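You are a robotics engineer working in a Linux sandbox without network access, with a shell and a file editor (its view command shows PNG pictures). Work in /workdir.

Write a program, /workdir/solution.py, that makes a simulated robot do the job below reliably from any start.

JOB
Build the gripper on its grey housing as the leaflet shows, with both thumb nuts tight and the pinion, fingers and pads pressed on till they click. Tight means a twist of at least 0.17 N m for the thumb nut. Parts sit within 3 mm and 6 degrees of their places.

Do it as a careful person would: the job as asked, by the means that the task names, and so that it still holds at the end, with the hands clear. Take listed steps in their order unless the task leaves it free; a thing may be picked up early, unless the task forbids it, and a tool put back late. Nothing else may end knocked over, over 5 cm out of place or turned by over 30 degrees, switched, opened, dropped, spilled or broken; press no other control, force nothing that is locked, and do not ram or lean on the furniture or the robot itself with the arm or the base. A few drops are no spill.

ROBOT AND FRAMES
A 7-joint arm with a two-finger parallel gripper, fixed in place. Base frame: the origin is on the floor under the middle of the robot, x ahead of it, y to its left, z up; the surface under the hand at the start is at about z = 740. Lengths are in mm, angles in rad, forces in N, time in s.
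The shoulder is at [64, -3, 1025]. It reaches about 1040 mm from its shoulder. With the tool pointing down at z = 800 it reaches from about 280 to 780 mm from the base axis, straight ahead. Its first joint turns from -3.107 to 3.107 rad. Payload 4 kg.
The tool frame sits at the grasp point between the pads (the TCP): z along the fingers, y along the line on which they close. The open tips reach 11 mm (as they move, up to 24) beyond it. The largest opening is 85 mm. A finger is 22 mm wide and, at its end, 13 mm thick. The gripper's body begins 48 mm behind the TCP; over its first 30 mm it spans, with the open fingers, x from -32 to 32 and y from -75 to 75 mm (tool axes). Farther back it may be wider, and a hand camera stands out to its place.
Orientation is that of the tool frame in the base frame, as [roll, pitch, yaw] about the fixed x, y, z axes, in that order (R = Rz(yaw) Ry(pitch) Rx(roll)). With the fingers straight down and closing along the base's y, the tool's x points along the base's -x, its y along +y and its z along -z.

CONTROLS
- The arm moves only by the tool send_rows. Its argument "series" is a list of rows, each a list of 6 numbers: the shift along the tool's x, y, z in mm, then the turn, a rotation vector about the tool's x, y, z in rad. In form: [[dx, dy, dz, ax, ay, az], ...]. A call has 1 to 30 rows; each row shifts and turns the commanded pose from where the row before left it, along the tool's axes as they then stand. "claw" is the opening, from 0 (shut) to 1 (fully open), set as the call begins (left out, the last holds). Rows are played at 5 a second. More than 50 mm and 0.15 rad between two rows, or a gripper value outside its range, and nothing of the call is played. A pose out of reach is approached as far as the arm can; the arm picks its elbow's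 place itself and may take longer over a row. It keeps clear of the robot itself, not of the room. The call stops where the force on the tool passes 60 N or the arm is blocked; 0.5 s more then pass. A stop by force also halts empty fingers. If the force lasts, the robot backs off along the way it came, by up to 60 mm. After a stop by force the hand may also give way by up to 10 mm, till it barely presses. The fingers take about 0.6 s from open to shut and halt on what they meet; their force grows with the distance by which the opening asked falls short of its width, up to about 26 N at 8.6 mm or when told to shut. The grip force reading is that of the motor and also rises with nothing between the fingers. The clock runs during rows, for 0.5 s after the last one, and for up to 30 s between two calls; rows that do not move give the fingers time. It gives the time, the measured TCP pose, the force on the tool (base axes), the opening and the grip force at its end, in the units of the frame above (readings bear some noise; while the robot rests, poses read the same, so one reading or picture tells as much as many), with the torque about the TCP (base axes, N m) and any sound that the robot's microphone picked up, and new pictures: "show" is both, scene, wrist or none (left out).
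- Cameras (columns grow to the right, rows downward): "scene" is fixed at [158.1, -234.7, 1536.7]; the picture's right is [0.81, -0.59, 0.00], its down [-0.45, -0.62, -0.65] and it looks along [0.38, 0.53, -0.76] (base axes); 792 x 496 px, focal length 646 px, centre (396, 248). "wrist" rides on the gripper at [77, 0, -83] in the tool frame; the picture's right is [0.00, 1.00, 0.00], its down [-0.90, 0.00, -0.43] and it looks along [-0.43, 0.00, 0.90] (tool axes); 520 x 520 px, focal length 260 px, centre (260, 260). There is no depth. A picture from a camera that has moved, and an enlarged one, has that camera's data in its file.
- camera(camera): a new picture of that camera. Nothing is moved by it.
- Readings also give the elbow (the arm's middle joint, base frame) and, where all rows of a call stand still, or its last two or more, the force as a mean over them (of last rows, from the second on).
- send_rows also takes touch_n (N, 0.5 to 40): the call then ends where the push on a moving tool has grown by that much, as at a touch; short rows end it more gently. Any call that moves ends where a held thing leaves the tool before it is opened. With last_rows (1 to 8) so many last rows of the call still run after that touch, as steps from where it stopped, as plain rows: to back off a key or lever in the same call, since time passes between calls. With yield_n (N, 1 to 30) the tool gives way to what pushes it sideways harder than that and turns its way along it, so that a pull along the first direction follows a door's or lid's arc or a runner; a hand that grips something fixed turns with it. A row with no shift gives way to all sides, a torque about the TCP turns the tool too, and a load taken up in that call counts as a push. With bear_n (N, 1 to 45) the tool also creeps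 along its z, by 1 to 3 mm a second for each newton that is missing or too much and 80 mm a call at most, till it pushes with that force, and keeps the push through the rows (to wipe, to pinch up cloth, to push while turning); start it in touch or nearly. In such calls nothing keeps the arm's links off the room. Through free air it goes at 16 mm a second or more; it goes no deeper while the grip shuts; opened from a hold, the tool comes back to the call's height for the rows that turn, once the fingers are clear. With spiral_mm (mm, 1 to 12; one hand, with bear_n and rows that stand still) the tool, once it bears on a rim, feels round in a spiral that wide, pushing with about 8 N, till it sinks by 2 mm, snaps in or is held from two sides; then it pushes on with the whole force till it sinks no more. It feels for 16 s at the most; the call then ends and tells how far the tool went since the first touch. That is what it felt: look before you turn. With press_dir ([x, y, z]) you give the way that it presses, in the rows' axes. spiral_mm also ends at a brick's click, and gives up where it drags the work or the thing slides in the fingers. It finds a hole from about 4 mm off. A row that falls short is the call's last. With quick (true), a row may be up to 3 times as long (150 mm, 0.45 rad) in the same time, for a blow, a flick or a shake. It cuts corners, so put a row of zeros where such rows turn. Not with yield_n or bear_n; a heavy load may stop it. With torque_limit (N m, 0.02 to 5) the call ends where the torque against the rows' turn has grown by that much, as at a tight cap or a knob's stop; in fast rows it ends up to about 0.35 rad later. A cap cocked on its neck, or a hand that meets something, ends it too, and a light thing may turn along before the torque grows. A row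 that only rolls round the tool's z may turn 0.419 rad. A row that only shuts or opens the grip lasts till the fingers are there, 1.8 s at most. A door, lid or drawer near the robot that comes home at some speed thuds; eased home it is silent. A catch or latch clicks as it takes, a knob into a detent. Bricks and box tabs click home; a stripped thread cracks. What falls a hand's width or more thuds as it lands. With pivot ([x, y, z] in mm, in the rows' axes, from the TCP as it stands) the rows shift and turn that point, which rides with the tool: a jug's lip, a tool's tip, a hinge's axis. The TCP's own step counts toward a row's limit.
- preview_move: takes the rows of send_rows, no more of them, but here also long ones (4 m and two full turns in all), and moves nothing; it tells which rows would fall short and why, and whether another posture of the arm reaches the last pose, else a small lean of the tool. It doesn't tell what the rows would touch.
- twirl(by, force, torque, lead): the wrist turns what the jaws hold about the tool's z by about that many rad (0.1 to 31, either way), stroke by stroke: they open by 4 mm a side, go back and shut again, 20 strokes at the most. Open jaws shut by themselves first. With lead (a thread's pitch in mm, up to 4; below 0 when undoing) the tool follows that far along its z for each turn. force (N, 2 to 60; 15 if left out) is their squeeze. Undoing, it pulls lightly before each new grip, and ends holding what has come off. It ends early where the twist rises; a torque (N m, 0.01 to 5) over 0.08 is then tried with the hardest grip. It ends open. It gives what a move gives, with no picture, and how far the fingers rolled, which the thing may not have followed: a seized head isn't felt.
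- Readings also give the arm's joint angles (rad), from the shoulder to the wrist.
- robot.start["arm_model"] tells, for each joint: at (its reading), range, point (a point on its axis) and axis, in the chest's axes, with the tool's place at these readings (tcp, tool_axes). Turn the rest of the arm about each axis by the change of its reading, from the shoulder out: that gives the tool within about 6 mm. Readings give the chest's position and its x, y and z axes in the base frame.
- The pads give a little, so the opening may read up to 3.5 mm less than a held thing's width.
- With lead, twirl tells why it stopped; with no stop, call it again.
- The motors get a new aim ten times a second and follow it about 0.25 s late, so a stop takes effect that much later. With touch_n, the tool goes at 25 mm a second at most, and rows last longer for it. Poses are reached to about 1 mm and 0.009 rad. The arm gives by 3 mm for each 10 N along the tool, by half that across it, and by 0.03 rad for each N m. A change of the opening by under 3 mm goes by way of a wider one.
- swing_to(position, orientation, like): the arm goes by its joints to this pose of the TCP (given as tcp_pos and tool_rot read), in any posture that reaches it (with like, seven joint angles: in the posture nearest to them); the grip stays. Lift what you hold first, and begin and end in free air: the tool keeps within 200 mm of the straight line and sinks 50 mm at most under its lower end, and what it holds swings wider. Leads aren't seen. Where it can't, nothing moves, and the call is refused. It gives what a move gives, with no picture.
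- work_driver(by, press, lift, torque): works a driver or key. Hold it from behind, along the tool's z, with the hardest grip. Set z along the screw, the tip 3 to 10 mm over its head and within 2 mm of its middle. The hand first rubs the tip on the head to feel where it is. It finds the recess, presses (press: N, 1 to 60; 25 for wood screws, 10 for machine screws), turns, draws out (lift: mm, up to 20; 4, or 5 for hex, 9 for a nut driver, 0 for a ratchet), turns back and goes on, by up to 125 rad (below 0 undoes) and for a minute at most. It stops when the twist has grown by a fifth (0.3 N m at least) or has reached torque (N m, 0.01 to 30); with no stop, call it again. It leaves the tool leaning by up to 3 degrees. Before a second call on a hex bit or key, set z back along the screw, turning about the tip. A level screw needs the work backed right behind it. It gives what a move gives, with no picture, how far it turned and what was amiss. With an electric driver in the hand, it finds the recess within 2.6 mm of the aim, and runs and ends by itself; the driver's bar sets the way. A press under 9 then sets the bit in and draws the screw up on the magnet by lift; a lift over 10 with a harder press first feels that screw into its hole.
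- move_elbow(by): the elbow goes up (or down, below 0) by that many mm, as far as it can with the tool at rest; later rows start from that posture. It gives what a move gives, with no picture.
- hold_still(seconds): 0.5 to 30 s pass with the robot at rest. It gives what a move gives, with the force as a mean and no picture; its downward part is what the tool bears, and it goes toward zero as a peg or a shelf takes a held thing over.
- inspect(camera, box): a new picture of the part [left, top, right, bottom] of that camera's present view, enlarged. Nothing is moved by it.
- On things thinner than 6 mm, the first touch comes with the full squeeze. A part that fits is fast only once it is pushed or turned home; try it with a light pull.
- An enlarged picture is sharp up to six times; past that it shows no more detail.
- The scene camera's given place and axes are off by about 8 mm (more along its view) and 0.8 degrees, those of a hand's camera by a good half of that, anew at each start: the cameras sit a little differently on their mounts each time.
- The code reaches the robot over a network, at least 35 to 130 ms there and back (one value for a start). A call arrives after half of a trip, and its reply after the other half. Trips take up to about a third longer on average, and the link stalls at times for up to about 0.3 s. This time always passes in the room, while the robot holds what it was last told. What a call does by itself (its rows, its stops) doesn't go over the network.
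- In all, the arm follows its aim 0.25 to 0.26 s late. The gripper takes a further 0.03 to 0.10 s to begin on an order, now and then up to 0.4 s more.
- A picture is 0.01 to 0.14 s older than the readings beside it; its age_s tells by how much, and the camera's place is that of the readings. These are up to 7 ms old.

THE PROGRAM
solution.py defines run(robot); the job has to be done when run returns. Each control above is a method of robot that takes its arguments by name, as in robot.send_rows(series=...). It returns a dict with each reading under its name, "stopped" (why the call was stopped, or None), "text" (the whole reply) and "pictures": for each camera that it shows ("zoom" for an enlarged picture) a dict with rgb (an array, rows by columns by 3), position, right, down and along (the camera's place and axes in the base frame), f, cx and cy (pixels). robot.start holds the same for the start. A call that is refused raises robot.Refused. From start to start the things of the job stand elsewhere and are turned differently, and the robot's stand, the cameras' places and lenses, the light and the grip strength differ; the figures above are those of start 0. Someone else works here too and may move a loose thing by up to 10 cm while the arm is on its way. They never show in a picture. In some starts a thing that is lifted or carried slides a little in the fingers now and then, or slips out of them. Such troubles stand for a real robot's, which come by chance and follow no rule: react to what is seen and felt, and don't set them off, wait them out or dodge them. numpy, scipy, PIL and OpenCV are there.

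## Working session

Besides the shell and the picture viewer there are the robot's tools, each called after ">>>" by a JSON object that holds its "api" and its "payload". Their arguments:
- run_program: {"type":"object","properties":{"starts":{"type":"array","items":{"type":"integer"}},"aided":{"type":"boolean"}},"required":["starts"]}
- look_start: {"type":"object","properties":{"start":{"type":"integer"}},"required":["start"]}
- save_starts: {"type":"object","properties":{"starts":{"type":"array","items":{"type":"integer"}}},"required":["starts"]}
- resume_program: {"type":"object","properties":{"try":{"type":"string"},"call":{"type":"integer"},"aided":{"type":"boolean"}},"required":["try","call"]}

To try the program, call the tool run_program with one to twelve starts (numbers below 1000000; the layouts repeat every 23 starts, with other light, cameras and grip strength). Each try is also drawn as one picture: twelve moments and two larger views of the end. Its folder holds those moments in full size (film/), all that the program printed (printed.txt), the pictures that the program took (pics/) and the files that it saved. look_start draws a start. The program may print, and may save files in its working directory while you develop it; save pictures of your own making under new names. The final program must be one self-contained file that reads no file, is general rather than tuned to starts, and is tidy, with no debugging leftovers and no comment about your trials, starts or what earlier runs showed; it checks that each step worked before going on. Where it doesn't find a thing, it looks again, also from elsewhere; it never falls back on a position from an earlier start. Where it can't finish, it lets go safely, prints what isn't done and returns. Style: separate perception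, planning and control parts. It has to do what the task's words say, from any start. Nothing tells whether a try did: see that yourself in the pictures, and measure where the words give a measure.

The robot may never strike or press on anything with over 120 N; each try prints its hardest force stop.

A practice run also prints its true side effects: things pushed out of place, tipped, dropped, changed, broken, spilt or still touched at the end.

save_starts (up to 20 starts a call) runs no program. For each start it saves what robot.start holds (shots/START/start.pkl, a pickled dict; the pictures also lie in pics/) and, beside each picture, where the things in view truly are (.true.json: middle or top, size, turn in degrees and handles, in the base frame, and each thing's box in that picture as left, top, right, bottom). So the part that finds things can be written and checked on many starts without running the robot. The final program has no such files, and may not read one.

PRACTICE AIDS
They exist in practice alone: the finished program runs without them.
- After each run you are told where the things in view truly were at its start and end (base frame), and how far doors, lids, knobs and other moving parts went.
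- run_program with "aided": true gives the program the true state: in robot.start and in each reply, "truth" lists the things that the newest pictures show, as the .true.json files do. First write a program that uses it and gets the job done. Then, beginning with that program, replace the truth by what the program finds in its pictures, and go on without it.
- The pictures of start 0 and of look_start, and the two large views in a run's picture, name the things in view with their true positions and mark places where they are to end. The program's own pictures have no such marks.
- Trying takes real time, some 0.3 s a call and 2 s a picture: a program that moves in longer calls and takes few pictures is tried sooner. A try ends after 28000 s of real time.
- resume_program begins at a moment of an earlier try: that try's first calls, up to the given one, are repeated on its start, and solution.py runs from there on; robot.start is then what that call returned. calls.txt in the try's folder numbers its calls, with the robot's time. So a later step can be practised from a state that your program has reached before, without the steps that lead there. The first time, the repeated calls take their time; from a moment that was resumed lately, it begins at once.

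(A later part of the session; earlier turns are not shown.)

```bash
cd /workdir; cat src/10_geometry.py src/15_kit.py
```

```text
"""Builds the rack-and-pinion gripper on its housing, in the order of the leaflet.

Geometry and the kit's models come first, then perception, planning and control.
"""

import contextlib
import functools
import itertools
import re
from collections import namedtuple

import cv2
import numpy as np
from numpy.lib.stride_tricks import sliding_window_view
from scipy.ndimage import distance_transform_edt
from scipy.optimize import least_squares
from scipy.spatial import ConvexHull
from scipy.spatial.transform import Rotation

# ----------------------------------------------------------------------------
# Geometry: poses are 4x4 matrices, lengths in mm, angles in rad
# ----------------------------------------------------------------------------

X, Y, Z = np.eye(3)
LEVEL = X + Y
DOWN = np.diag([-1.0, 1.0, -1.0])


def pose(p=(0, 0, 0), R=None):
    T = np.eye(4)
    T[:3, 3] = p
    if R is not None:
        T[:3, :3] = R
    return T


def turn(vector):
    return Rotation.from_rotvec(vector).as_matrix()


def turn_vector(R):
    return Rotation.from_matrix(R[:3, :3]).as_rotvec()


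def flat_pose(x, y, z, yaw=0.0):
    return pose((x, y, z), turn(Z * yaw))


def twist(v):
    """The pose of a shift v[:3] and a rotation vector v[3:]."""
    return pose(v[:3], turn(v[3:6]))


def inverse(T):
    return pose(-T[:3, :3].T @ T[:3, 3], T[:3, :3].T)


def apply(T, points):
    return np.asarray(points, float) @ T[:3, :3].T + T[:3, 3]


def shifted(T, d):
    return pose(T[:3, 3] + d, T[:3, :3])


def turned(T, vector, point):
    """The pose T after a rotation about a point."""
    R = turn(vector)
    return pose(point - R @ point, R) @ T


def yaw_of(T):
    return np.arctan2(T[1, 0], T[0, 0])


def tilt_of(T):
    return np.arccos(np.clip(T[2, 2], -1, 1))


def wrap(angle, period=2 * np.pi):
    return (angle + period / 2) % period - period / 2


def ramp(value, low, high):
    return np.clip((value - low) / (high - low), 0, 1)


def unit(v):
    return v / np.maximum(np.linalg.norm(v, axis=-1, keepdims=True), 1e-12)


def angle_between(a, b):
    return np.arccos(np.clip(unit(a) @ unit(b), -1, 1))


def turning(a, b):
    """The least rotation that takes direction a to direction b."""
    axis = np.cross(a, b)
    return turn((unit(axis) if np.abs(axis).max() > 1e-9 else X) * angle_between(a, b))


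def distance(A, B):
    return np.linalg.norm((A - B)[:3, 3])


def is_near(A, B, shift, angle):
    return distance(A, B) < shift and np.trace(A[:3, :3].T @ B[:3, :3]) > 1 + 2 * np.cos(angle)


class Solid:
    """A convex prism: an anticlockwise outline drawn out from z0 to z1, with eased edges."""

    def __init__(self, outline, z0, z1, bevel=0.0, frame=None):
        self.outline, self.z = np.array(outline, float), (z0, z1)
        self.bevel = bevel
        self.frame = np.eye(4) if frame is None else frame
        side = unit(np.roll(self.outline, -1, 0) - self.outline)
        self.sides = np.c_[side[:, 1], -side[:, 0], np.zeros(len(side))]
        normals = np.vstack([self.sides, Z, -Z])
        offsets = np.r_[(self.sides[:, :2] * self.outline).sum(1), z1, -z0]
        self.normals = normals @ self.frame[:3, :3].T
        self.offsets = offsets + self.normals @ self.frame[:3, 3]
        self.corners = apply(self.frame, [(*c, z) for z in self.z for c in self.outline])
        self.volume = cv2.contourArea(self.outline.astype(np.float32)) * (z1 - z0)

    def surface(self, spacing):
        """Points all over the surface."""
        def spread(a, b):
            return np.linspace(a, b, int(np.linalg.norm(b - a) / spacing) + 2)

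        ends = zip(self.outline, np.roll(self.outline, -1, 0))
        rim = np.vstack([spread(a, b)[:-1] for a, b in ends])
        grid = np.array(list(itertools.product(*map(spread, rim.min(0), rim.max(0)))))
        cap = grid[((grid[:, None] - self.outline) * self.sides[:, :2]).sum(2).max(1) < -0.1]
        return apply(self.frame, [(*p, z) for z in spread(*self.z) for p in rim]
                     + [(*p, z) for z in self.z for p in cap])

    def edges(self, eye, step):
        """Points on the edges, with the edge's direction and the normals of its two faces."""
        out = []
        for i, a in enumerate(self.outline):
            b, n = self.outline[(i + 1) % len(self.outline)], self.sides[i]
            out += [line((*a, self.z[1]), (*b, self.z[1]), step, n, Z),
                    line((*a, self.z[0]), (*b, self.z[0]), step, n, -Z),
                    line((*a, self.z[0]), (*a, self.z[1]), step, n, self.sides[i - 1])]
        return np.vstack(out)

    def hit(self, eye, rays):
        """Where the rays enter the solid (inf if they miss it), and the normal there."""
        slope = rays @ self.normals.T
        room = self.offsets - self.normals @ eye
        t = room / np.where(np.abs(slope) < 1e-9, 1e-9, slope)
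        entry = np.where(slope <= -1e-9, t, -np.inf)
        near, far = entry.max(1), np.where(slope > -1e-9, t, np.inf).min(1)
        return np.where((near < far) & (near > 0), near, np.inf), self.normals[entry.argmax(1)]


class Cylinder(Solid):
    def __init__(self, x, y, radius, z0, z1, bevel=0.0, frame=None):
        a = np.linspace(0, 2 * np.pi, 24, endpoint=False)
        outline = np.c_[x + radius * np.cos(a), y + radius * np.sin(a)]
        super().__init__(outline, z0, z1, bevel, frame)
        self.centre, self.radius = np.array([x, y, 0.0]), radius

    def edges(self, eye, step):
        out = [ring(*self.centre[:2], self.z[1], self.radius, step, Z),
               ring(*self.centre[:2], self.z[0], self.radius, step, -Z)]
        d = (apply(inverse(self.frame), eye) - self.centre)[:2]
        if np.hypot(*d) > 1.5 * self.radius:
            for sign in (1, -1):
                a = np.arctan2(d[1], d[0]) + sign * np.arccos(self.radius / np.hypot(*d))
                n = np.array([np.cos(a), np.sin(a), 0])
                foot = self.centre + self.radius * n
                out.append(line(foot + Z * self.z[0], foot + Z * self.z[1], step, n, n))
        return np.vstack(out)


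def box(x0, x1, y0, y1, z0, z1, bevel=0.0):
    (x0, x1), (y0, y1) = sorted((x0, x1)), sorted((y0, y1))
    return Solid([(x0, y0), (x1, y0), (x1, y1), (x0, y1)], z0, z1, bevel)


def line(a, b, step, n1=Z, n2=Z):
    a, b = np.array(a, float), np.array(b, float)
    count = max(1, int(np.linalg.norm(b - a) / step))
    points = a + (np.arange(count)[:, None] + 0.5) / count * (b - a)
    return np.hstack([points, np.tile(np.r_[unit(b - a), n1, n2], (count, 1))])


def ring(x, y, z, radius, step, face=Z):
    a = np.linspace(0, 2 * np.pi, max(12, int(6.3 * radius / step)), endpoint=False)
    n = np.c_[np.cos(a), np.sin(a), 0 * a]
    return np.hstack([n * radius + (x, y, z), np.cross(Z, n), n, np.tile(face, (len(a), 1))])


def cast(solids, eye, rays):
    """Distance to the first solid along each ray, its normal there and its index."""
    depth, normal = np.full(len(rays), np.inf), np.zeros((len(rays), 3))
    which = np.full(len(rays), -1)
    for i, solid in enumerate(solids):
        t, n = solid.hit(eye, rays)
        nearer = t < depth - 1e-3
        depth[nearer], normal[nearer], which[nearer] = t[nearer], n[nearer], i
    return depth, normal, which


class Shape:
    """A part's model: solids, and marks (rims of holes, borders of labels) on their faces."""

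    def __init__(self, solids, marks=(), step=1.5, hidden=()):
        self.solids, self.step = list(solids), step
        self.marks, self.hidden = list(marks), list(hidden)
        self.bulk = self.solids + self.hidden
        self.corners = np.vstack([s.corners for s in self.bulk])
        self.low, self.high = self.corners.min(0), self.corners.max(0)
        self.middle = (self.low + self.high) / 2
        self.radius = np.linalg.norm(self.corners - self.middle, axis=1).max()
        self.mass_centre = np.average([s.corners.mean(0) for s in self.bulk], axis=0,
                                      weights=[s.volume for s in self.bulk])

    def gap(self, T, points, limit):
        """The least distance, up to `limit`, from the points to the shape at pose T."""
        local = apply(inverse(T), points)
        local = local[(np.abs(local - self.middle) < self.high - self.middle + limit).all(1)]
        if not len(local):
            return limit
        return min(limit, *((local @ s.normals.T - s.offsets).max(1).min() for s in self.bulk))

    def set_down(self, down):
        """The pose in which a direction points down and the shape touches z = 0 at the origin."""
        R = turning(down, -Z)
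        return pose(-(R @ self.middle) * LEVEL - Z * (self.corners @ R[2]).min(), R)

    def settles(self, down, side):
        """Whether the shape, let go with a direction pointing down, sinks on to a stable side."""
        axis, angle = unit(np.cross(side, down)), angle_between(side, down)
        path = np.array([turn(axis * a) @ side for a in np.linspace(0, angle + 0.4, 8)])
        return (np.diff(((self.corners - self.mass_centre) @ path.T).max(0)) > 0).all()

    def stable_sides(self):
        """The directions that can point down while the shape lies still."""
        planes = np.unique(ConvexHull(self.corners).equations.round(6), axis=0)
        heights = -(planes[:, :3] @ self.mass_centre + planes[:, 3])
        feet = self.mass_centre + heights[:, None] * planes[:, :3]
        return planes[(feet @ planes[:, :3].T + planes[:, 3]).max(1) < 1e-3, :3]

    def edges(self, eye):
        """All edge points, sharp and as the eye sees the eased edge, with their directions."""
        parts = []
        for s in self.solids:
            e = s.edges(eye, self.step).reshape(-1, 4, 3) @ s.frame[:3, :3].T
            e[:, 0] += s.frame[:3, 3]
            eased = (e[:, 3] @ s.frame[:3, 2] > -0.5) | (s.z[0] <= 0)
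            parts.append(np.c_[e.reshape(-1, 12), s.bevel * eased, np.zeros(len(e))])
        parts += [np.c_[m, np.zeros(len(m)), np.ones(len(m))] for m in self.marks]
        e = np.vstack(parts)
        sharp, along, n1, n2, bevel = e[:, :3], e[:, 3:6], e[:, 6:9], e[:, 9:12], e[:, 12:13]
        ray = unit(sharp - eye)
        across = unit(np.cross(along, ray))
        across *= np.where(((n1 + n2) * across).sum(1) < 0, -1, 1)[:, None]
        facing = np.sort([-(n1 * ray).sum(1), -(n2 * ray).sum(1)], axis=0)
        crease = facing[0] > 0.25
        grazed = (facing[0] < -0.5) & (np.abs(facing[1]) < 0.15) & (e[:, 13] == 0)
        inner = sharp - bevel * (n1 + n2) / (1 + (n1 * n2).sum(1, keepdims=True))
        eased = inner + bevel * np.where(crease[:, None], unit(n1 + n2), across)
        return sharp[~grazed], eased[~grazed], along[~grazed], across[~grazed], e[~grazed, 13] > 0

    def visible(self, eye, sharp, across, is_mark):
        """Which edge points show as a step in the picture, and which of them as the outline."""
        dist = np.linalg.norm(sharp - eye, axis=1)
        d1, n1, w1 = cast(self.bulk, eye, unit(sharp + 0.25 * across - eye))
        d2, n2, w2 = cast(self.bulk, eye, unit(sharp - 0.25 * across - eye))
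        d1, d2 = np.minimum(d1, 1e6), np.minimum(d2, 1e6)
        here = np.abs(np.minimum(d1, d2) - dist) < 1.5
        differs = ((n1 * n2).sum(1) < 0.8) | (np.abs(d1 - d2) > 2.0)
        return here & (differs | is_mark), np.maximum(d1, d2) >= 1e6


# ----------------------------------------------------------------------------
# The kit. The housing's frame lies on the bench under the servo's shaft, with x towards the
# blue mark and both marks on the -y face. Each part's frame lies in its underside.
# ----------------------------------------------------------------------------

BENCH_Z = 740.0
CHANNEL_Z, DECK_Z, STUD_X, POST_X = 63.8, 74.3, 80.0, 38.0
TOOTH_ANGLE, PITCH_RADIUS, THREAD_PITCH = np.pi / 7, 14.0, 1.0


def frame_marks(centre, u, v, step):
    corners = [np.array(centre) + a * u + b * v for a, b in ((1, 1), (1, -1), (-1, -1), (-1, 1))]
    return [line(corners[i - 1], corners[i], step) for i in range(4)]


def housing_shape():
    solids = [box(-94.1, 94.1, -35, 35, 16.4, 25.2, 0.8),
              box(10.6, 31.2, -10.5, 10.5, 25.2, 39.7), box(-33, -30.9, -10.5, 10.5, 25.2, 39.7)]
    marks = []
    for k in (1, -1):
        solids += [box(k * 66.1, k * 94.1, -35, 35, 25.2, DECK_Z, 0.8),
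                   box(k * 31.2, k * 66.1, -35, 35, 25.2, CHANNEL_Z, 0.8),
                   box(-31.2, 31.2, k * 10.5, k * 15.1, 25.2, 39.7),
                   Cylinder(k * STUD_X, 0, 2.95, DECK_Z, 89.1, 0.9)]
        for j in (1, -1):
            solids += [box(k * 31.2, k * 66.1, j * 29.05, j * 35, CHANNEL_Z, 72.2, 0.5),
                       box(k * 31.2, k * 66.1, j * 12.2, j * 15.9, CHANNEL_Z, 66.1, 0.3)]
        marks += frame_marks((k * 50.15, -35.1, 45.6), 8.1 * X, 8.1 * Z, 2.0)
    return Shape(solids, marks, 2.0, hidden=[Cylinder(0, 0, 56, 0, 5.2)])


HOUSING = housing_shape()


def servo_shape():
    return Shape([box(-19.88, 19.88, -9.88, 9.88, 0, 35.9, 0.8),
                  Cylinder(10, 0, 6.95, 35.9, 40.9, 0.3),
                  Cylinder(10, 0, 2.95, 40.9, 48.9, 1.3)], step=1.0)


def pinion_shape():
    tooth = [(11.3, -1.35), (14, -1.35), (16, -0.45), (16, 0.45), (14, 1.35), (11.3, 1.35)]
    solids = [Cylinder(0, 0, 8.05, 7.1, 18.1, 0.4), Cylinder(0, 0, 11.6, 0, 7.1)]
    solids += [Solid(tooth, 0, 7.1, 0, flat_pose(0, 0, 0, i * TOOTH_ANGLE)) for i in range(14)]
    return Shape(solids, [ring(0, 0, z, 3.3, 1.0) for z in (0, 18.1)], 1.0)


def rack_shape():
    solids = [box(-6, 6, -7.5, 7.5, 0, 34, 0.8), box(-12.1, 88, -28.4, -16.4, 0, 9.8, 0.4),
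              box(-6, 6, -16.4, -7.5, 3, 9.8, 0.3)]
    for x in 19.1 + 2 * np.pi * np.arange(11):
        tooth = [(x - 2.15, -16.4), (x + 2.15, -16.4), (x + 0.5, -11.8), (x - 0.5, -11.8)]
        solids.append(Solid(tooth, 2, 9.8))
    return Shape(solids, step=1.2)


def cover_shape():
    solids = [box(-94, 94, k * 9.55, k * 29, 0, 7.9, 0.15) for k in (1, -1)]
    solids += [box(k * 56.2, k * 94, -9.55, 9.55, 0, 7.9, 0.15) for k in (1, -1)]
    return Shape(solids, [ring(k * STUD_X, 0, 7.9, 3.8, 1.5) for k in (1, -1)], 2.0)


def nut_shape():
    return Shape([Cylinder(0, 0, 12.5, 4, 14, 0.5), Cylinder(0, 0, 8, 0, 4)],
                 [ring(0, 0, z, 3.25, 1.0) for z in (0, 14)], 1.0)


def finger_shape(half_width):
    sideways = pose(R=np.array([Y, Z, X]).T)
    return Shape([box(-11, 11, -12.5, 12.5, 0, 18.6, 0.8),
                  box(-3, 3, -half_width, half_width, 18.6, 86, 0.8),
                  Cylinder(0, 45.8, 17, -2.95, 2.95, 0.2, sideways)], step=1.2)


def pad_shape(half_width):
    socket = frame_marks((0, 0, 0), 3.4 * X, (half_width + 0.4) * Y, 1.0)
    return Shape([box(-8, 8, -half_width - 4.5, half_width + 4.5, 0, 23.9, 0.8)],
                 socket, 1.0)


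# Where jaws can hold a part: the point between them, the line on which they close, the width
# there, how far the fingertips go beyond the point, and a cost that ranks the grips.
Grip = namedtuple("Grip", "centre axis width depth cost")


def round_grips(z, width, depth, cost, count):
    return [Grip(z * Z, turn(Z * np.pi * i / count) @ X, width, depth, cost) for i in range(count)]


class Part:
    """A part, its place in the assembly, and what is known of it at present.

    seat: its pose in the housing's frame. entry: how far above the seat it meets its mate.
    turns: how many turns about z look alike. base: the part whose true place decides the seat,
    by where it has the point `mate`, along the axes `follows`.
    reversible: whether it is the same upside down.
    T: its pose as last known. sure: whether the last look found it there.
    tumbled: whether it may lie anyhow since then. placed: whether it was put on its mate.
    done: whether it was fastened and checked too.
    doubts: poses that a closer look did not bear out. mishaps: grasps that failed on it.
    """

    def __init__(self, name, colour, shape, grips, seat, entry, turns=1, base=None,
                 fastening=None, reversible=False, mate=None, follows=LEVEL):
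        self.name, self.colour, self.shape, self.grips = name, colour, shape, grips
        self.seat, self.entry, self.turns, self.base = seat, entry, turns, base
        self.fastening, self.reversible, self.period = fastening, reversible, 2 * np.pi / turns
        self.mate, self.follows = seat[:3, 3] + entry * Z if mate is None else mate, follows
        self.points = np.vstack([s.surface(6.0) for s in shape.solids])
        self.upright = shape.set_down(-Z)
        self.sides = np.array([-Z] + [side for side in shape.stable_sides() if side[2] > -0.98])
        self.step, self.leeway = np.clip(6 / shape.radius, 0.09, 0.3), max(26, 0.55 * shape.radius)
        self.T, self.sure, self.tumbled, self.placed, self.done = None, False, False, False, False
        self.doubts, self.mishaps = [], []

    def headings(self):
        """Yaws to try, so close that the part's rim steps by a few mm."""
        return np.linspace(0, self.period, int(self.period / self.step) + 1, False)

    def aspects(self):
        """Directions from which the part may be seen, as close as the headings."""
        for polar in np.arange(self.step / 2, np.pi / (1 + self.reversible), self.step):
            count = int(self.period * np.sin(polar) / self.step) + 1
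            for azimuth in np.linspace(0, self.period, count, False):
                yield turn(Z * azimuth) @ turn(Y * polar) @ Z

    @property
    def place(self):
        return apply(self.T, self.shape.middle)

    def was_doubted(self, T):
        return any(is_near(other, doubt, 8, 0.3) for other in self.alike(T) for doubt in self.doubts)

    def alike(self, T):
        """The poses that look the same as T."""
        return [T @ flat_pose(0, 0, 0, self.period * i) for i in range(self.turns)]


def box_grips(z, widths, depth, costs):
    return [Grip(z * Z, axis, width, depth, cost) for axis, width, cost in zip((X, Y), widths, costs)]


def kit():
    """The parts in the order of the leaflet."""
    servo = Part("servo", "black", servo_shape(),
                 box_grips(22, (39.8, 19.8), 4, (1, 0)) + box_grips(28, (39.8, 19.8), 1, (3, 2)),
                 pose((-10, 0, 26)), 14)
    pinion = Part("pinion", "white", pinion_shape(),
                  round_grips(12.6, 16.1, 4, 0, 24) + round_grips(13.4, 16.1, 0.5, 1.5, 24)
                  + round_grips(4.5, 32, 5, 3, 14), pose((0, 0, 66.9)), 8, 14, servo, "click")
    racks, nuts, fingers, pads = [], [], [], []
    for k, colour, half_width, pad_name, pad_colour in ((1, "blue", 11, "sensor", "yellow"),
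                                                        (-1, "red", 9, "rubber", "black")):
        post = flat_pose(k * POST_X, 0, CHANNEL_Z, np.pi * (k > 0))
        racks.append(Part(f"{colour} rack", colour, rack_shape(),
                          box_grips(22, (12, 15), 8, (0, 0.6)) + box_grips(27, (12, 15), 3, (2, 3)),
                          post, 9, 1, pinion, mate=k * PITCH_RADIUS * Y + DECK_Z * Z, follows=X))
        nuts.append(Part(f"thumb nut at the {colour} end", "brass", nut_shape(),
                         round_grips(7, 24.6, 4.5, 0, 24) + round_grips(12, 24.6, 4.5, 1.5, 24)
                         + round_grips(5.5, 24.6, 4.5, 1.5, 24),
                         pose((k * STUD_X, 0, 82.2)), 7, 24, fastening="screw"))
        fingers.append(Part(f"{colour} finger", colour, finger_shape(half_width),
                            box_grips(72, (6, 2 * half_width), 9, (0, 1.5))
                            + box_grips(80, (6, 2 * half_width), 3, (2.5, 3))
                            + box_grips(10, (22, 25), 5, (2, 2)),
                            post @ pose(20.2 * Z), 14, 2, racks[-1], "click"))
        pads.append(Part(f"{pad_name} pad", pad_colour, pad_shape(half_width),
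                         box_grips(12, (16.3, 2 * half_width + 9), 7, (0, 0.6))
                         + box_grips(17, (16.3, 2 * half_width + 9), 2, (2, 2.5)),
                         post @ pose(88.2 * Z), 18, 2, fingers[-1], "click"))
    across = [Grip(np.array([x, y, 4]), Y, width, 2.5, cost + abs(x) / 12)
              for x in (0, -15, 15, -30, 30, -42, 42)
              for y, width, cost in ((0, 58, 0), (-19.3, 19.5, 3), (19.3, 19.5, 3))]
    cover = Part("cover", "white", cover_shape(), across, pose(DECK_Z * Z), 24, 2, reversible=True)
    return [servo, pinion, *racks, cover, *nuts, *fingers, *pads]


# ----------------------------------------------------------------------------
# The hand, in the tool frame
# ----------------------------------------------------------------------------

FULL_OPENING = 85.0
EYE = np.array([77.0, 0.0, -83.0])


def tip_reach(opening):
    """How far the fingertips stand beyond the TCP: they swing on links 57.5 mm long."""
    return np.sqrt(57.5 ** 2 - (opening / 2 - 5.6) ** 2) - 33.0


@functools.lru_cache(None)
def hand_model(opening):
    """The shape of the hand at a whole number of mm of opening, and points all over it."""
    h, tip = opening / 2, tip_reach(opening)
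    fingers, links = [], []
    for k in (1, -1):
        along_x = pose(R=np.array([k * Y, Z, k * X]).T)
        pad = [(h, tip), (h, tip - 38), (h + 14, tip - 38), (h + 13, tip)]
        knuckle = [(h + 0.5, tip - 36), (h + 0.5, tip - 50), (h + 31, tip - 58),
                   (h + 31, tip - 46), (h + 14, tip - 35)]
        inner = [(h + 1, tip - 42), (5, -78), (19, -86), (h + 14, tip - 50)]
        outer = [(63, -35), (55, -96), (68, -96), (75, -35)]
        palm = [(0, -48), (0, -105), (38, -105), (47, -80), (20, -48)]
        fingers.append(Solid(pad, -11, 11, frame=along_x))
        links += [Solid(outline, -half, half, frame=along_x)
                  for outline, half in ((knuckle, 14), (inner, 20), (outer, 14), (palm, 22))]
    body = [box(-32, 32, -30, 30, -105, -68), Cylinder(0, 0, 41, -250, -100),
            box(64, 100, -14, 14, -120, -82), box(-56, -30, -17, 17, -122, -84),
            box(30, 80, -48, 48, -170, -140)]
    points = [s.surface(spacing) for solids, spacing in ((fingers, 5), (links, 10), (body, 22))
              for s in solids]
    return Shape(fingers + links + body), np.vstack(points)
```

```bash
cd /workdir; cat src/20_view.py src/30_find.py
```

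```text
# ----------------------------------------------------------------------------
# Perception: pictures, and the fit of a model's edges to them
# ----------------------------------------------------------------------------

def stated_camera(picture):
    axes = np.array([picture["right"], picture["down"], picture["along"]], float).T
    return pose(picture["position"], Rotation.from_matrix(axes).as_matrix())


def range_to(eye, rays, screens):
    """How far along each ray the first of the (shape, pose) pairs is."""
    ranges = np.full(len(rays), np.inf)
    for shape, T in screens:
        passing = np.linalg.norm(np.cross(apply(T, shape.middle) - eye, rays), axis=1)
        if (passing < shape.radius).any():
            depths = cast(shape.bulk, apply(inverse(T), eye), rays @ T[:3, :3])[0]
            ranges = np.minimum(ranges, depths)
    return ranges


def in_sight(eye, points, screens):
    return range_to(eye, unit(points - eye), screens) > np.linalg.norm(points - eye, axis=1) - 1


class View:
    """A picture, its camera's pose, and the (shape, pose) pairs that may hide things in it."""

    def __init__(self, picture, camera, screens=()):
        self.rgb = np.asarray(picture["rgb"])
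        self.camera, self.screens = camera, list(screens)
        self.f = float(picture["f"])
        self.centre = np.array([picture["cx"], picture["cy"]], float) - 0.5
        self.size = np.array(self.rgb.shape[1::-1])
        self.tone = cv2.GaussianBlur(np.sqrt(self.rgb.astype(np.float32) + 8) * 16, (0, 0), 0.9)

    @property
    def eye(self):
        return self.camera[:3, 3]

    def project(self, points, camera=None):
        q = apply(inverse(self.camera if camera is None else camera), points)
        return q[..., :2] / np.maximum(q[..., 2:], 1.0) * self.f + self.centre

    def rays(self, pixels):
        q = (np.asarray(pixels, float) - self.centre) / self.f
        return unit(np.concatenate([q, np.ones_like(q[..., :1])], -1) @ self.camera[:3, :3].T)

    def on_level(self, pixels, z):
        rays = self.rays(pixels)
        return self.eye + rays * ((z - self.eye[2]) / np.minimum(rays[..., 2:], -1e-3))

    def inside(self, pixels, margin=0):
        return ((pixels >= margin) & (pixels <= self.size - 1 - margin)).all(-1)

    def sample(self, image, pixels):
        p = pixels.astype(np.float32)
        return cv2.remap(image, p[..., 0], p[..., 1], cv2.INTER_LINEAR,
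                         borderMode=cv2.BORDER_REPLICATE)


class EdgeScan:
    """The picture's contrast across each visible edge of a model at a supposed pose."""

    def __init__(self, view, shape, T, reach, screened=True):
        self.view = view
        eye = apply(inverse(T), view.eye)
        sharp, eased, along, across, is_mark = shape.edges(eye)
        keep, outline = shape.visible(eye, sharp, across, is_mark)
        world, self.facing = apply(T, eased), keep.sum()
        keep &= in_sight(view.eye, world, view.screens * screened)
        pixels = view.project(world)
        tangent = view.project(apply(T, eased + 0.1 * along)) - pixels
        self.scale = view.f / np.linalg.norm(apply(T, shape.middle) - view.eye)
        keep &= view.inside(pixels, 3) & (np.linalg.norm(tangent, axis=1) > 0.03 * self.scale)
        self.points, self.pixels, self.outline = eased[keep], pixels[keep], outline[keep]
        tangent = unit(tangent[keep])
        self.normal = np.c_[tangent[:, 1], -tangent[:, 0]]
        self.half = int(np.ceil(reach * self.scale)) + 2
        self.strength = np.zeros((len(self.points), 2 * self.half + 1), np.float32)
        if len(self.points) and reach:
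            self._measure(tangent)

    def _measure(self, tangent):
        steps = np.arange(-self.half - 1, self.half + 2)[None, :, None]
        grid = self.pixels[:, None] + steps * self.normal[:, None]
        spread = np.clip(0.4 * self.scale, 1.0, 3.0)
        rows = [self.view.sample(self.view.tone, grid + k * spread * tangent[:, None])
                for k in (-1, 0, 1)]
        profile = sum(rows) / 3
        across = np.linalg.norm(profile[:, 2:] - profile[:, :-2], axis=2) / 2
        lengthwise = np.linalg.norm(rows[2] - rows[0], axis=2)[:, 1:-1] / (2 * spread)
        self.strength = np.maximum(across - lengthwise, 0)

    def offsets(self, T, camera=None):
        """How far each edge point moves across its edge (pixels) with the model at T."""
        moved = self.view.project(apply(T, self.points), camera) - self.pixels
        return (moved * self.normal).sum(1)

    def score(self, moves, slope, blur):
        """The mean edge evidence after each of the moves, which shift the edges by `slope`."""
        every = 1 + len(self.points) // 500
        evidence = (self.strength / (self.strength + 4))[::every]
        evidence = cv2.GaussianBlur(evidence, (0, 1), max(0.5, blur * self.scale))
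        offsets = moves.astype(np.float32) @ slope[::every].T.astype(np.float32)
        columns = np.clip(offsets + (self.half + 0.5), 0, 2 * self.half).astype(np.int32)
        return evidence[np.arange(len(evidence)), columns].mean(-1)

    def match(self, expected, width):
        """For each point, the offset of the best edge near the expected one, and its weight."""
        s = self.strength
        left, mid, right = s[:, :-2], s[:, 1:-1], s[:, 2:]
        place = np.arange(1, s.shape[1] - 1) - self.half \
            + 0.5 * (left - right) / np.minimum(left - 2 * mid + right, -1e-6)
        sigma = max(1.0, width * self.scale)
        worth = mid * ((mid >= left) & (mid > right) & (mid > 1.2))
        worth = worth * np.exp(-0.5 * np.minimum(((place - expected[:, None]) / sigma) ** 2, 99))
        rows, best = np.arange(len(s)), worth.argmax(1)
        found = worth[rows, best] > 0.2
        weight = np.where(found, mid[rows, best] / (mid[rows, best] + 4), 0)
        return np.where(found, place[rows, best], expected), weight


class EdgeMap:
    """A view's edges, sorted by direction and widened, to try very many rough poses quickly.

    The edges of the view's screens are left out.
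    """

    BINS, CELL = 12, 1.5

    def __init__(self, view, place, reach):
        self.view = view
        self.shrink = np.linalg.norm(place - view.eye) / view.f / self.CELL
        self.slack = int(reach / self.CELL)
        slopes = np.stack([cv2.Sobel(view.tone, -1, k, 1 - k, scale=0.125) for k in (1, 0)], -1)
        tensor = np.einsum("...ci,...cj->...ij", slopes, slopes)
        turn2 = tensor[..., 0, 0] - tensor[..., 1, 1] + 2j * tensor[..., 0, 1]
        strength = np.maximum(np.sqrt(np.abs(turn2)) - 1, 0)
        wide = cv2.getStructuringElement(cv2.MORPH_ELLIPSE, (2 * int(0.7 / self.shrink) + 1,) * 2)
        layers = []
        for angle, known in zip(np.arange(self.BINS) * 2 * np.pi / self.BINS, self._known()):
            layer = strength / (strength + 3) * ramp(np.cos(np.angle(turn2) - angle), 0.55, 0.9)
            layer = cv2.dilate((layer * (known == 0)).astype(np.float32), wide)
            layer = cv2.resize(layer, None, fx=self.shrink, fy=self.shrink,
                               interpolation=cv2.INTER_AREA)
            layers.append(np.pad(cv2.GaussianBlur(layer, (0, 0), 0.6), self.slack + 1) - 0.22)
        self.windows = sliding_window_view(np.array(layers), (2 * self.slack + 1,) * 2, (1, 2))

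    def _bins(self, scan, roll=0.0):
        angles = np.arctan2(scan.normal[:, 1], scan.normal[:, 0]) + roll
        return np.rint(angles / np.pi * self.BINS).astype(int) % self.BINS

    def _known(self):
        """For each direction, a mask of where the screens have such edges."""
        masks = np.zeros((self.BINS, *self.view.rgb.shape[:2]), np.uint8)
        for shape, T in self.view.screens:
            scan = EdgeScan(self.view, shape, T, 0)
            half = 0.7 * shape.step * scan.scale * scan.normal[:, ::-1] * (1, -1)
            ends = np.rint([scan.pixels - half, scan.pixels + half]).astype(int).tolist()
            for k, a, b in zip(self._bins(scan), *ends):
                for mask in (masks[k - 1], masks[k], masks[(k + 1) % self.BINS]):
                    cv2.line(mask, a, b, 1, int(1.2 / self.shrink) + 1)
        return masks

    def match(self, shape, T, rolls=(0.0,), screened=True):
        """A (score, pose) pair for each roll of T about the line of sight, at its best shift."""
        view, middle = self.view, apply(T, shape.middle)
        scan = EdgeScan(view, shape, T, 0, screened)
        every, found = 1 + len(scan.points) // 200, []
        for roll in rolls:
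            rolled = turned(T, unit(middle - view.eye) * roll, middle)
            cells = (view.project(apply(rolled, scan.points[::every])) + 0.5) * self.shrink + 0.5
            columns, rows = np.clip(np.rint(cells).astype(int), 0, self.windows.shape[1] - 1).T
            score = self.windows[self._bins(scan, roll)[::every], rows, columns].sum(0) * every
            shift = np.array(np.unravel_index(score.argmax(), score.shape))[::-1] - self.slack
            place = view.on_level(view.project(middle) + shift / self.shrink, middle[2])
            found.append((float(score.max()), shifted(rolled, place - middle)))
        return found


class Fit:
    """A fitted pose and how well the pictures bear it out.

    shown: the share of the edges facing the cameras that nothing hides. share, outline_share:
    the shares of those edges, and of the outline among them, that were found in their places.
    quality: both in one figure.
    """

    def __init__(self, T, scans):
        self.T = T
        hits, outline = [], []
        for scan in scans:
            offset, weight = scan.match(scan.offsets(T), 0.3)
            close = np.abs(offset - scan.offsets(T)) < max(0.35 * scan.scale, 0.9)
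            hits.append(close & (weight > 0.3))
            outline.append(scan.outline)
        hits, outline = np.concatenate(hits), np.concatenate(outline)
        self.shown = len(hits) / max(1, sum(scan.facing for scan in scans))
        self.merit = (1 + outline) @ np.where(hits, 1, -0.7)
        self.share = hits.mean() if len(hits) else 0.0
        self.outline_share = hits[outline].mean() if outline.any() else 0.0
        self.quality = min((self.share + self.outline_share) / 2, self.share + 0.1)


def robust_step(jacobian, misfit, weight, width, deviation, sigma):
    """One Gauss-Newton step on edge misfits (mm), drawn towards a prior."""
    weight = weight / (1 + (misfit / (0.5 * width)) ** 2)
    prior = (0.6 / np.maximum(sigma, 1e-6)) ** 2
    normal = jacobian.T @ (jacobian * weight[:, None]) + np.diag(prior)
    return np.linalg.solve(normal, jacobian.T @ (weight * misfit) - prior * deviation)


def fit_pose(views, shape, T, search, sigma, axes=None, pivot=None):
    """Fit a model's edges near pose T.

    The six freedoms are shifts along and turns about `axes`, at the point `pivot`. Each is
    first searched over +-search on a grid, then refined under a prior of spread sigma.
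    """
    frame = pose(apply(T, shape.middle) if pivot is None else pivot, axes)
    arm = np.linalg.norm(apply(T, shape.corners) - frame[:3, 3], axis=1).max()
    lever = np.array([1, 1, 1, arm, arm, arm])

    def at(v):
        return frame @ twist(v) @ inverse(frame) @ T

    def scan_at(v, reach):
        scans = [EdgeScan(view, shape, at(v), reach) for view in views]
        scans = [s for s in scans if len(s.points)]
        slopes = [np.array([s.offsets(at(v + d)) for d in np.diag(0.01 / lever)]).T * lever / 0.01
                  for s in scans]
        return scans, slopes

    v, span = np.zeros(6), np.array(search, float) * lever
    while span.max() > 0:
        step = max(0.6, span.max() / 8)
        scans, slopes = scan_at(v, np.linalg.norm(span) + step)
        if not scans:
            break
        ticks = [np.arange(-np.rint(s / step), np.rint(s / step) + 1) * step for s in span]
        grid = np.array(list(itertools.product(*ticks))) / lever
        score = sum(len(s.points) * s.score(grid, j, 0.5 * step) for s, j in zip(scans, slopes))
        v = v + grid[(score - 0.02 * np.abs(grid * lever).sum(1)).argmax()]
        span = np.minimum(span, 1.5 * step) * (step > 0.6)
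    for width in (0.8, 0.5, 0.35, 0.3):
        scans, slopes = scan_at(v, 3 * width)
        if not scans:
            return None
        origin = v
        for _ in range(2):
            misfit, weight = [], []
            for s, j in zip(scans, slopes):
                offset, w = s.match(j @ (v - origin), width)
                misfit.append((offset - j @ (v - origin)) / s.scale)
                weight.append(w)
            jacobian = np.vstack([j / s.scale for s, j in zip(scans, slopes)])
            v = v + robust_step(jacobian, np.concatenate(misfit), np.concatenate(weight), width,
                                v, np.array(sigma, float))
    return Fit(at(v), scans)


def calibrate(shots, mount, shape, T):
    """The hand camera's mount and a level, fixed thing's pose, from (view, tool pose) pairs."""
    seen = []
    for view, tool in shots:
        view.camera = tool @ mount
        rough = fit_pose([view], shape, T, (12, 12, 12, 0, 0, 0), (20, 20, 20, 0.02, 0.02, 0.05))
        seen.append(inverse(view.camera) @ rough.T)

    def unpack(v):
        return mount @ twist(v[:6]), shifted(T, v[6:9]) @ flat_pose(0, 0, 0, v[9])

    def disagreement(v):
        m, t = unpack(v)
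        gaps = [apply(tool @ m @ s, shape.corners[::9]) - apply(t, shape.corners[::9])
                for (_, tool), s in zip(shots, seen)]
        return np.r_[np.ravel(gaps), 0.2 * v[:3]]

    v = least_squares(disagreement, np.zeros(10), loss="soft_l1", f_scale=0.5).x
    nudge = np.array([1, 1, 1, 0.01, 0.01, 0.01, 1, 1, 1, 0.01]) * 0.01
    for width in (1.0, 0.6, 0.4, 0.3, 0.3):
        rows, scans = [], []
        m, t = unpack(v)
        for view, tool in shots:
            view.camera = tool @ m
            scan = EdgeScan(view, shape, t, 3 * width)
            offset, weight = scan.match(np.zeros(len(scan.points)), width)
            slope = [scan.offsets(t2, tool @ m2) for m2, t2 in map(unpack, v + np.diag(nudge))]
            rows.append(np.c_[np.array(slope).T / nudge / scan.scale, offset / scan.scale, weight])
            scans.append(scan)
        rows = np.vstack(rows)
        v = v + robust_step(rows[:, :10], rows[:, 10], rows[:, 11], width, v, 2000 * nudge)
    return m, Fit(t, scans), [Fit(t, [scan]).share for scan in scans]


# ----------------------------------------------------------------------------
# Perception: finding things in wide pictures by their colour and silhouette
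# ----------------------------------------------------------------------------

def paint(view, shape, T, mask, origin=(0, 0)):
    """Fill a shape's silhouette into a mask whose first pixel is `origin` of the view."""
    for solid in shape.bulk:
        corners = apply(T, solid.corners)
        if (apply(inverse(view.camera), corners)[:, 2] > 1).all():
            pixels = np.clip(view.project(corners) - origin, -3000, 3000)
            hull = cv2.convexHull(np.rint(pixels * 8).astype(np.int32))
            cv2.fillConvexPoly(mask, hull, 255, cv2.LINE_AA, 3)
    return mask


class ColourMaps:
    """How well each pixel of a wide view matches each colour, judged against the bench's own."""

    def __init__(self, view, screens=()):
        self.view = view
        log = np.log(cv2.GaussianBlur(view.rgb.astype(np.float32), (0, 0), 0.7) + 6)
        tint = np.dstack([log[..., 0] - log[..., 1], log[..., 2] - log[..., 1], log.mean(2)])
        hidden = np.zeros(view.rgb.shape[:2], np.uint8)
        for shape, T in view.screens + list(screens):
            paint(view, shape, T, hidden)
        self.open = (cv2.dilate(hidden, np.ones((5, 5), np.uint8)) == 0).astype(np.float32)
        green = (tint[..., 0] + tint[..., 1] < -0.2) & (tint[..., :2].max(2) < 0.1) \
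            & (tint[..., 1] > -0.6) & (view.rgb[..., 1] > 60)
        bench = np.median(tint[green] if green.any() else tint.reshape(-1, 3), axis=0)
        red, blue, light = np.moveaxis(tint - bench.astype(np.float32), 2, 0)
        dull = ramp(red, 0.55, 0.42) * ramp(blue, -0.16, -0.06) * ramp(blue - red, 0.3, 0.15)
        plain = dull * ramp(red + 0.5 * blue, 0.09, 0.17)
        dark = np.maximum(plain * ramp(light, -0.25, -0.45), dull * ramp(light, -0.55, -0.8))
        self.maps = {
            "bench": ramp(np.hypot(red + 0.5 * np.maximum(blue, 0), 0.7 * blue), 0.17, 0.09)
            * ramp(light, -1.0, -0.7),
            "red": ramp(red, 0.38, 0.58) * ramp(blue + 0.3 * red, -0.15, 0.0),
            "blue": ramp(blue - red, 0.2, 0.38) * ramp(blue, 0.12, 0.22),
            "yellow": ramp(blue, -0.15, -0.32) * ramp(red, 0.05, 0.15),
            "black": cv2.morphologyEx(dark, cv2.MORPH_CLOSE, np.ones((7, 7), np.uint8)),
            "grey": plain * ramp(light, 0.1, -0.15),
            "white": plain * ramp(light, -0.8, -0.55),
            "bright": plain * ramp(light, -0.35, -0.1)}
        glare = ramp(view.rgb[..., :2].min(2).astype(np.float32), 215, 240) * ramp(red, 0.05, 0.15)
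        self.maps["brass"] = np.maximum(self.maps["yellow"], glare)

    def shows(self, points):
        """Which of the points lie in the picture and are not covered by a known thing."""
        pixels = self.view.project(points)
        return self.view.inside(pixels, 2) & (self.view.sample(self.open, pixels[None])[0] > 0.5)

    def seeds(self, colour, size, height, wanted, count):
        """The bench places under the most distinct patches of a colour and about that size."""
        view = self.view
        blur = 0.3 * size * view.f / (view.eye[2] - BENCH_Z) * abs(view.camera[2, 2])
        patch = self.maps[colour] * self.open
        peak = cv2.GaussianBlur(patch, (0, 0), blur) - cv2.GaussianBlur(patch, (0, 0), 2.5 * blur)
        window = np.ones((2 * int(blur) + 3,) * 2, np.uint8)
        rows, columns = np.nonzero((peak == cv2.dilate(peak, window)) & (peak > 0.05))
        order = np.argsort(-peak[rows, columns])
        places = view.on_level(np.c_[columns, rows][order], BENCH_Z + height)
        return [p for p in places if wanted(p)][:count]

    def match(self, shape, colour, T, reach):
        """The best score of the shape's silhouette within `reach` mm of T, and the pose there."""
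        view, middle = self.view, apply(T, shape.middle)
        depth = apply(inverse(view.camera), middle)[2]
        if depth < 1.5 * shape.radius:
            return 0.0, T
        scale = view.f / depth
        rim, slack = int(np.clip(4 * scale, 2, 6)), int(reach * scale) + 1
        pixels = view.project(apply(T, shape.corners))
        origin = np.floor(pixels.min(0)).astype(int) - rim - 2
        size = np.ceil(pixels.max(0)).astype(int) + rim + 3 - origin
        body = paint(view, shape, T, np.zeros(size[::-1], np.uint8), origin)
        body = ramp(body.astype(np.float32), 100, 255)
        halo = cv2.dilate(body, np.ones((2 * rim + 1,) * 2, np.uint8)) \
            - cv2.dilate(body, np.ones((3, 3), np.uint8))
        shift = np.c_[np.eye(2), slack - origin]
        seen, own, bench = (cv2.warpAffine(m, shift, tuple(map(int, size + 2 * slack)))
                            for m in (self.open, self.maps[colour], self.maps["bench"]))

        def mean(values, over):
            total, area = (cv2.matchTemplate(m, over, cv2.TM_CCORR) for m in (values * seen, seen))
            return total / np.maximum(area, 0.6 * over.sum())

        score = mean(own, body) - mean(0.9 * own + 0.4 * (1 - bench), halo)
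        row, column = np.unravel_index(score.argmax(), score.shape)
        place = view.on_level(view.project(middle) + (column - slack, row - slack), middle[2])
        return float(score[row, column]), shifted(T, place - middle)

    def spot(self, shape, colour, rest, yaws, wanted, count):
        """Likely (score, pose) pairs of a thing that lies on the bench in a resting pose."""
        size, height = np.median(shape.high - shape.low), apply(rest, shape.middle)[2]
        found = []
        for seed in self.seeds(colour, size, height, wanted, count):
            tries = [self.match(shape, colour, flat_pose(*seed[:2], BENCH_Z, yaw) @ rest,
                                shape.radius) for yaw in yaws]
            best = max(tries, key=lambda t: t[0])[1]
            step, middle = Z * 6 / shape.radius, apply(best, shape.middle)
            tries = [self.match(shape, colour, turned(best, k * step, middle), 5)
                     for k in (0, -0.5, -0.25, 0.25, 0.5)]
            found.append(max(tries, key=lambda t: t[0]))
        return sorted(found, key=lambda t: -t[0])


class Terrain:
    """Where bare bench was seen. Any large patch of something else counts as a steep hill."""

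    CELL, HALF, SLOPES, TOP = 5.0, 180, (8.0, 2.4), 290.0

    def __init__(self, H):
        ticks = np.arange(-self.HALF, self.HALF + 1) * self.CELL
        self.local = np.stack(np.meshgrid(ticks, ticks, [0.0], indexing="ij"), -1)[:, :, 0]
        self.frame = H
        self.bare = np.zeros(self.local.shape[:2], np.uint8)
        self.heights = np.full(self.bare.shape, self.TOP)

    def add(self, maps):
        pixels = maps.view.project(apply(self.frame, self.local))
        self.bare |= maps.view.inside(pixels) \
            & (maps.view.sample(maps.maps["bench"] * maps.open, pixels) > 0.5)
        round_housing = (np.abs(self.local[..., :2]) < (140, 110)).all(-1)
        ground = cv2.morphologyEx(self.bare | round_housing, cv2.MORPH_CLOSE,
                                  np.ones((21, 21), np.uint8))
        rise = distance_transform_edt(ground == 0, sampling=self.CELL * np.array(self.SLOPES))
        self.heights = np.minimum(rise, self.TOP)

    def _cells(self, points):
        index = np.rint(apply(inverse(self.frame), points)[..., :2] / self.CELL).astype(int)
        return tuple(np.clip(index + self.HALF, 0, 2 * self.HALF).T)

    def height(self, points):
        return self.heights[self._cells(points)]

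    def is_bare(self, points):
        return self.bare[self._cells(points)] > 0
```

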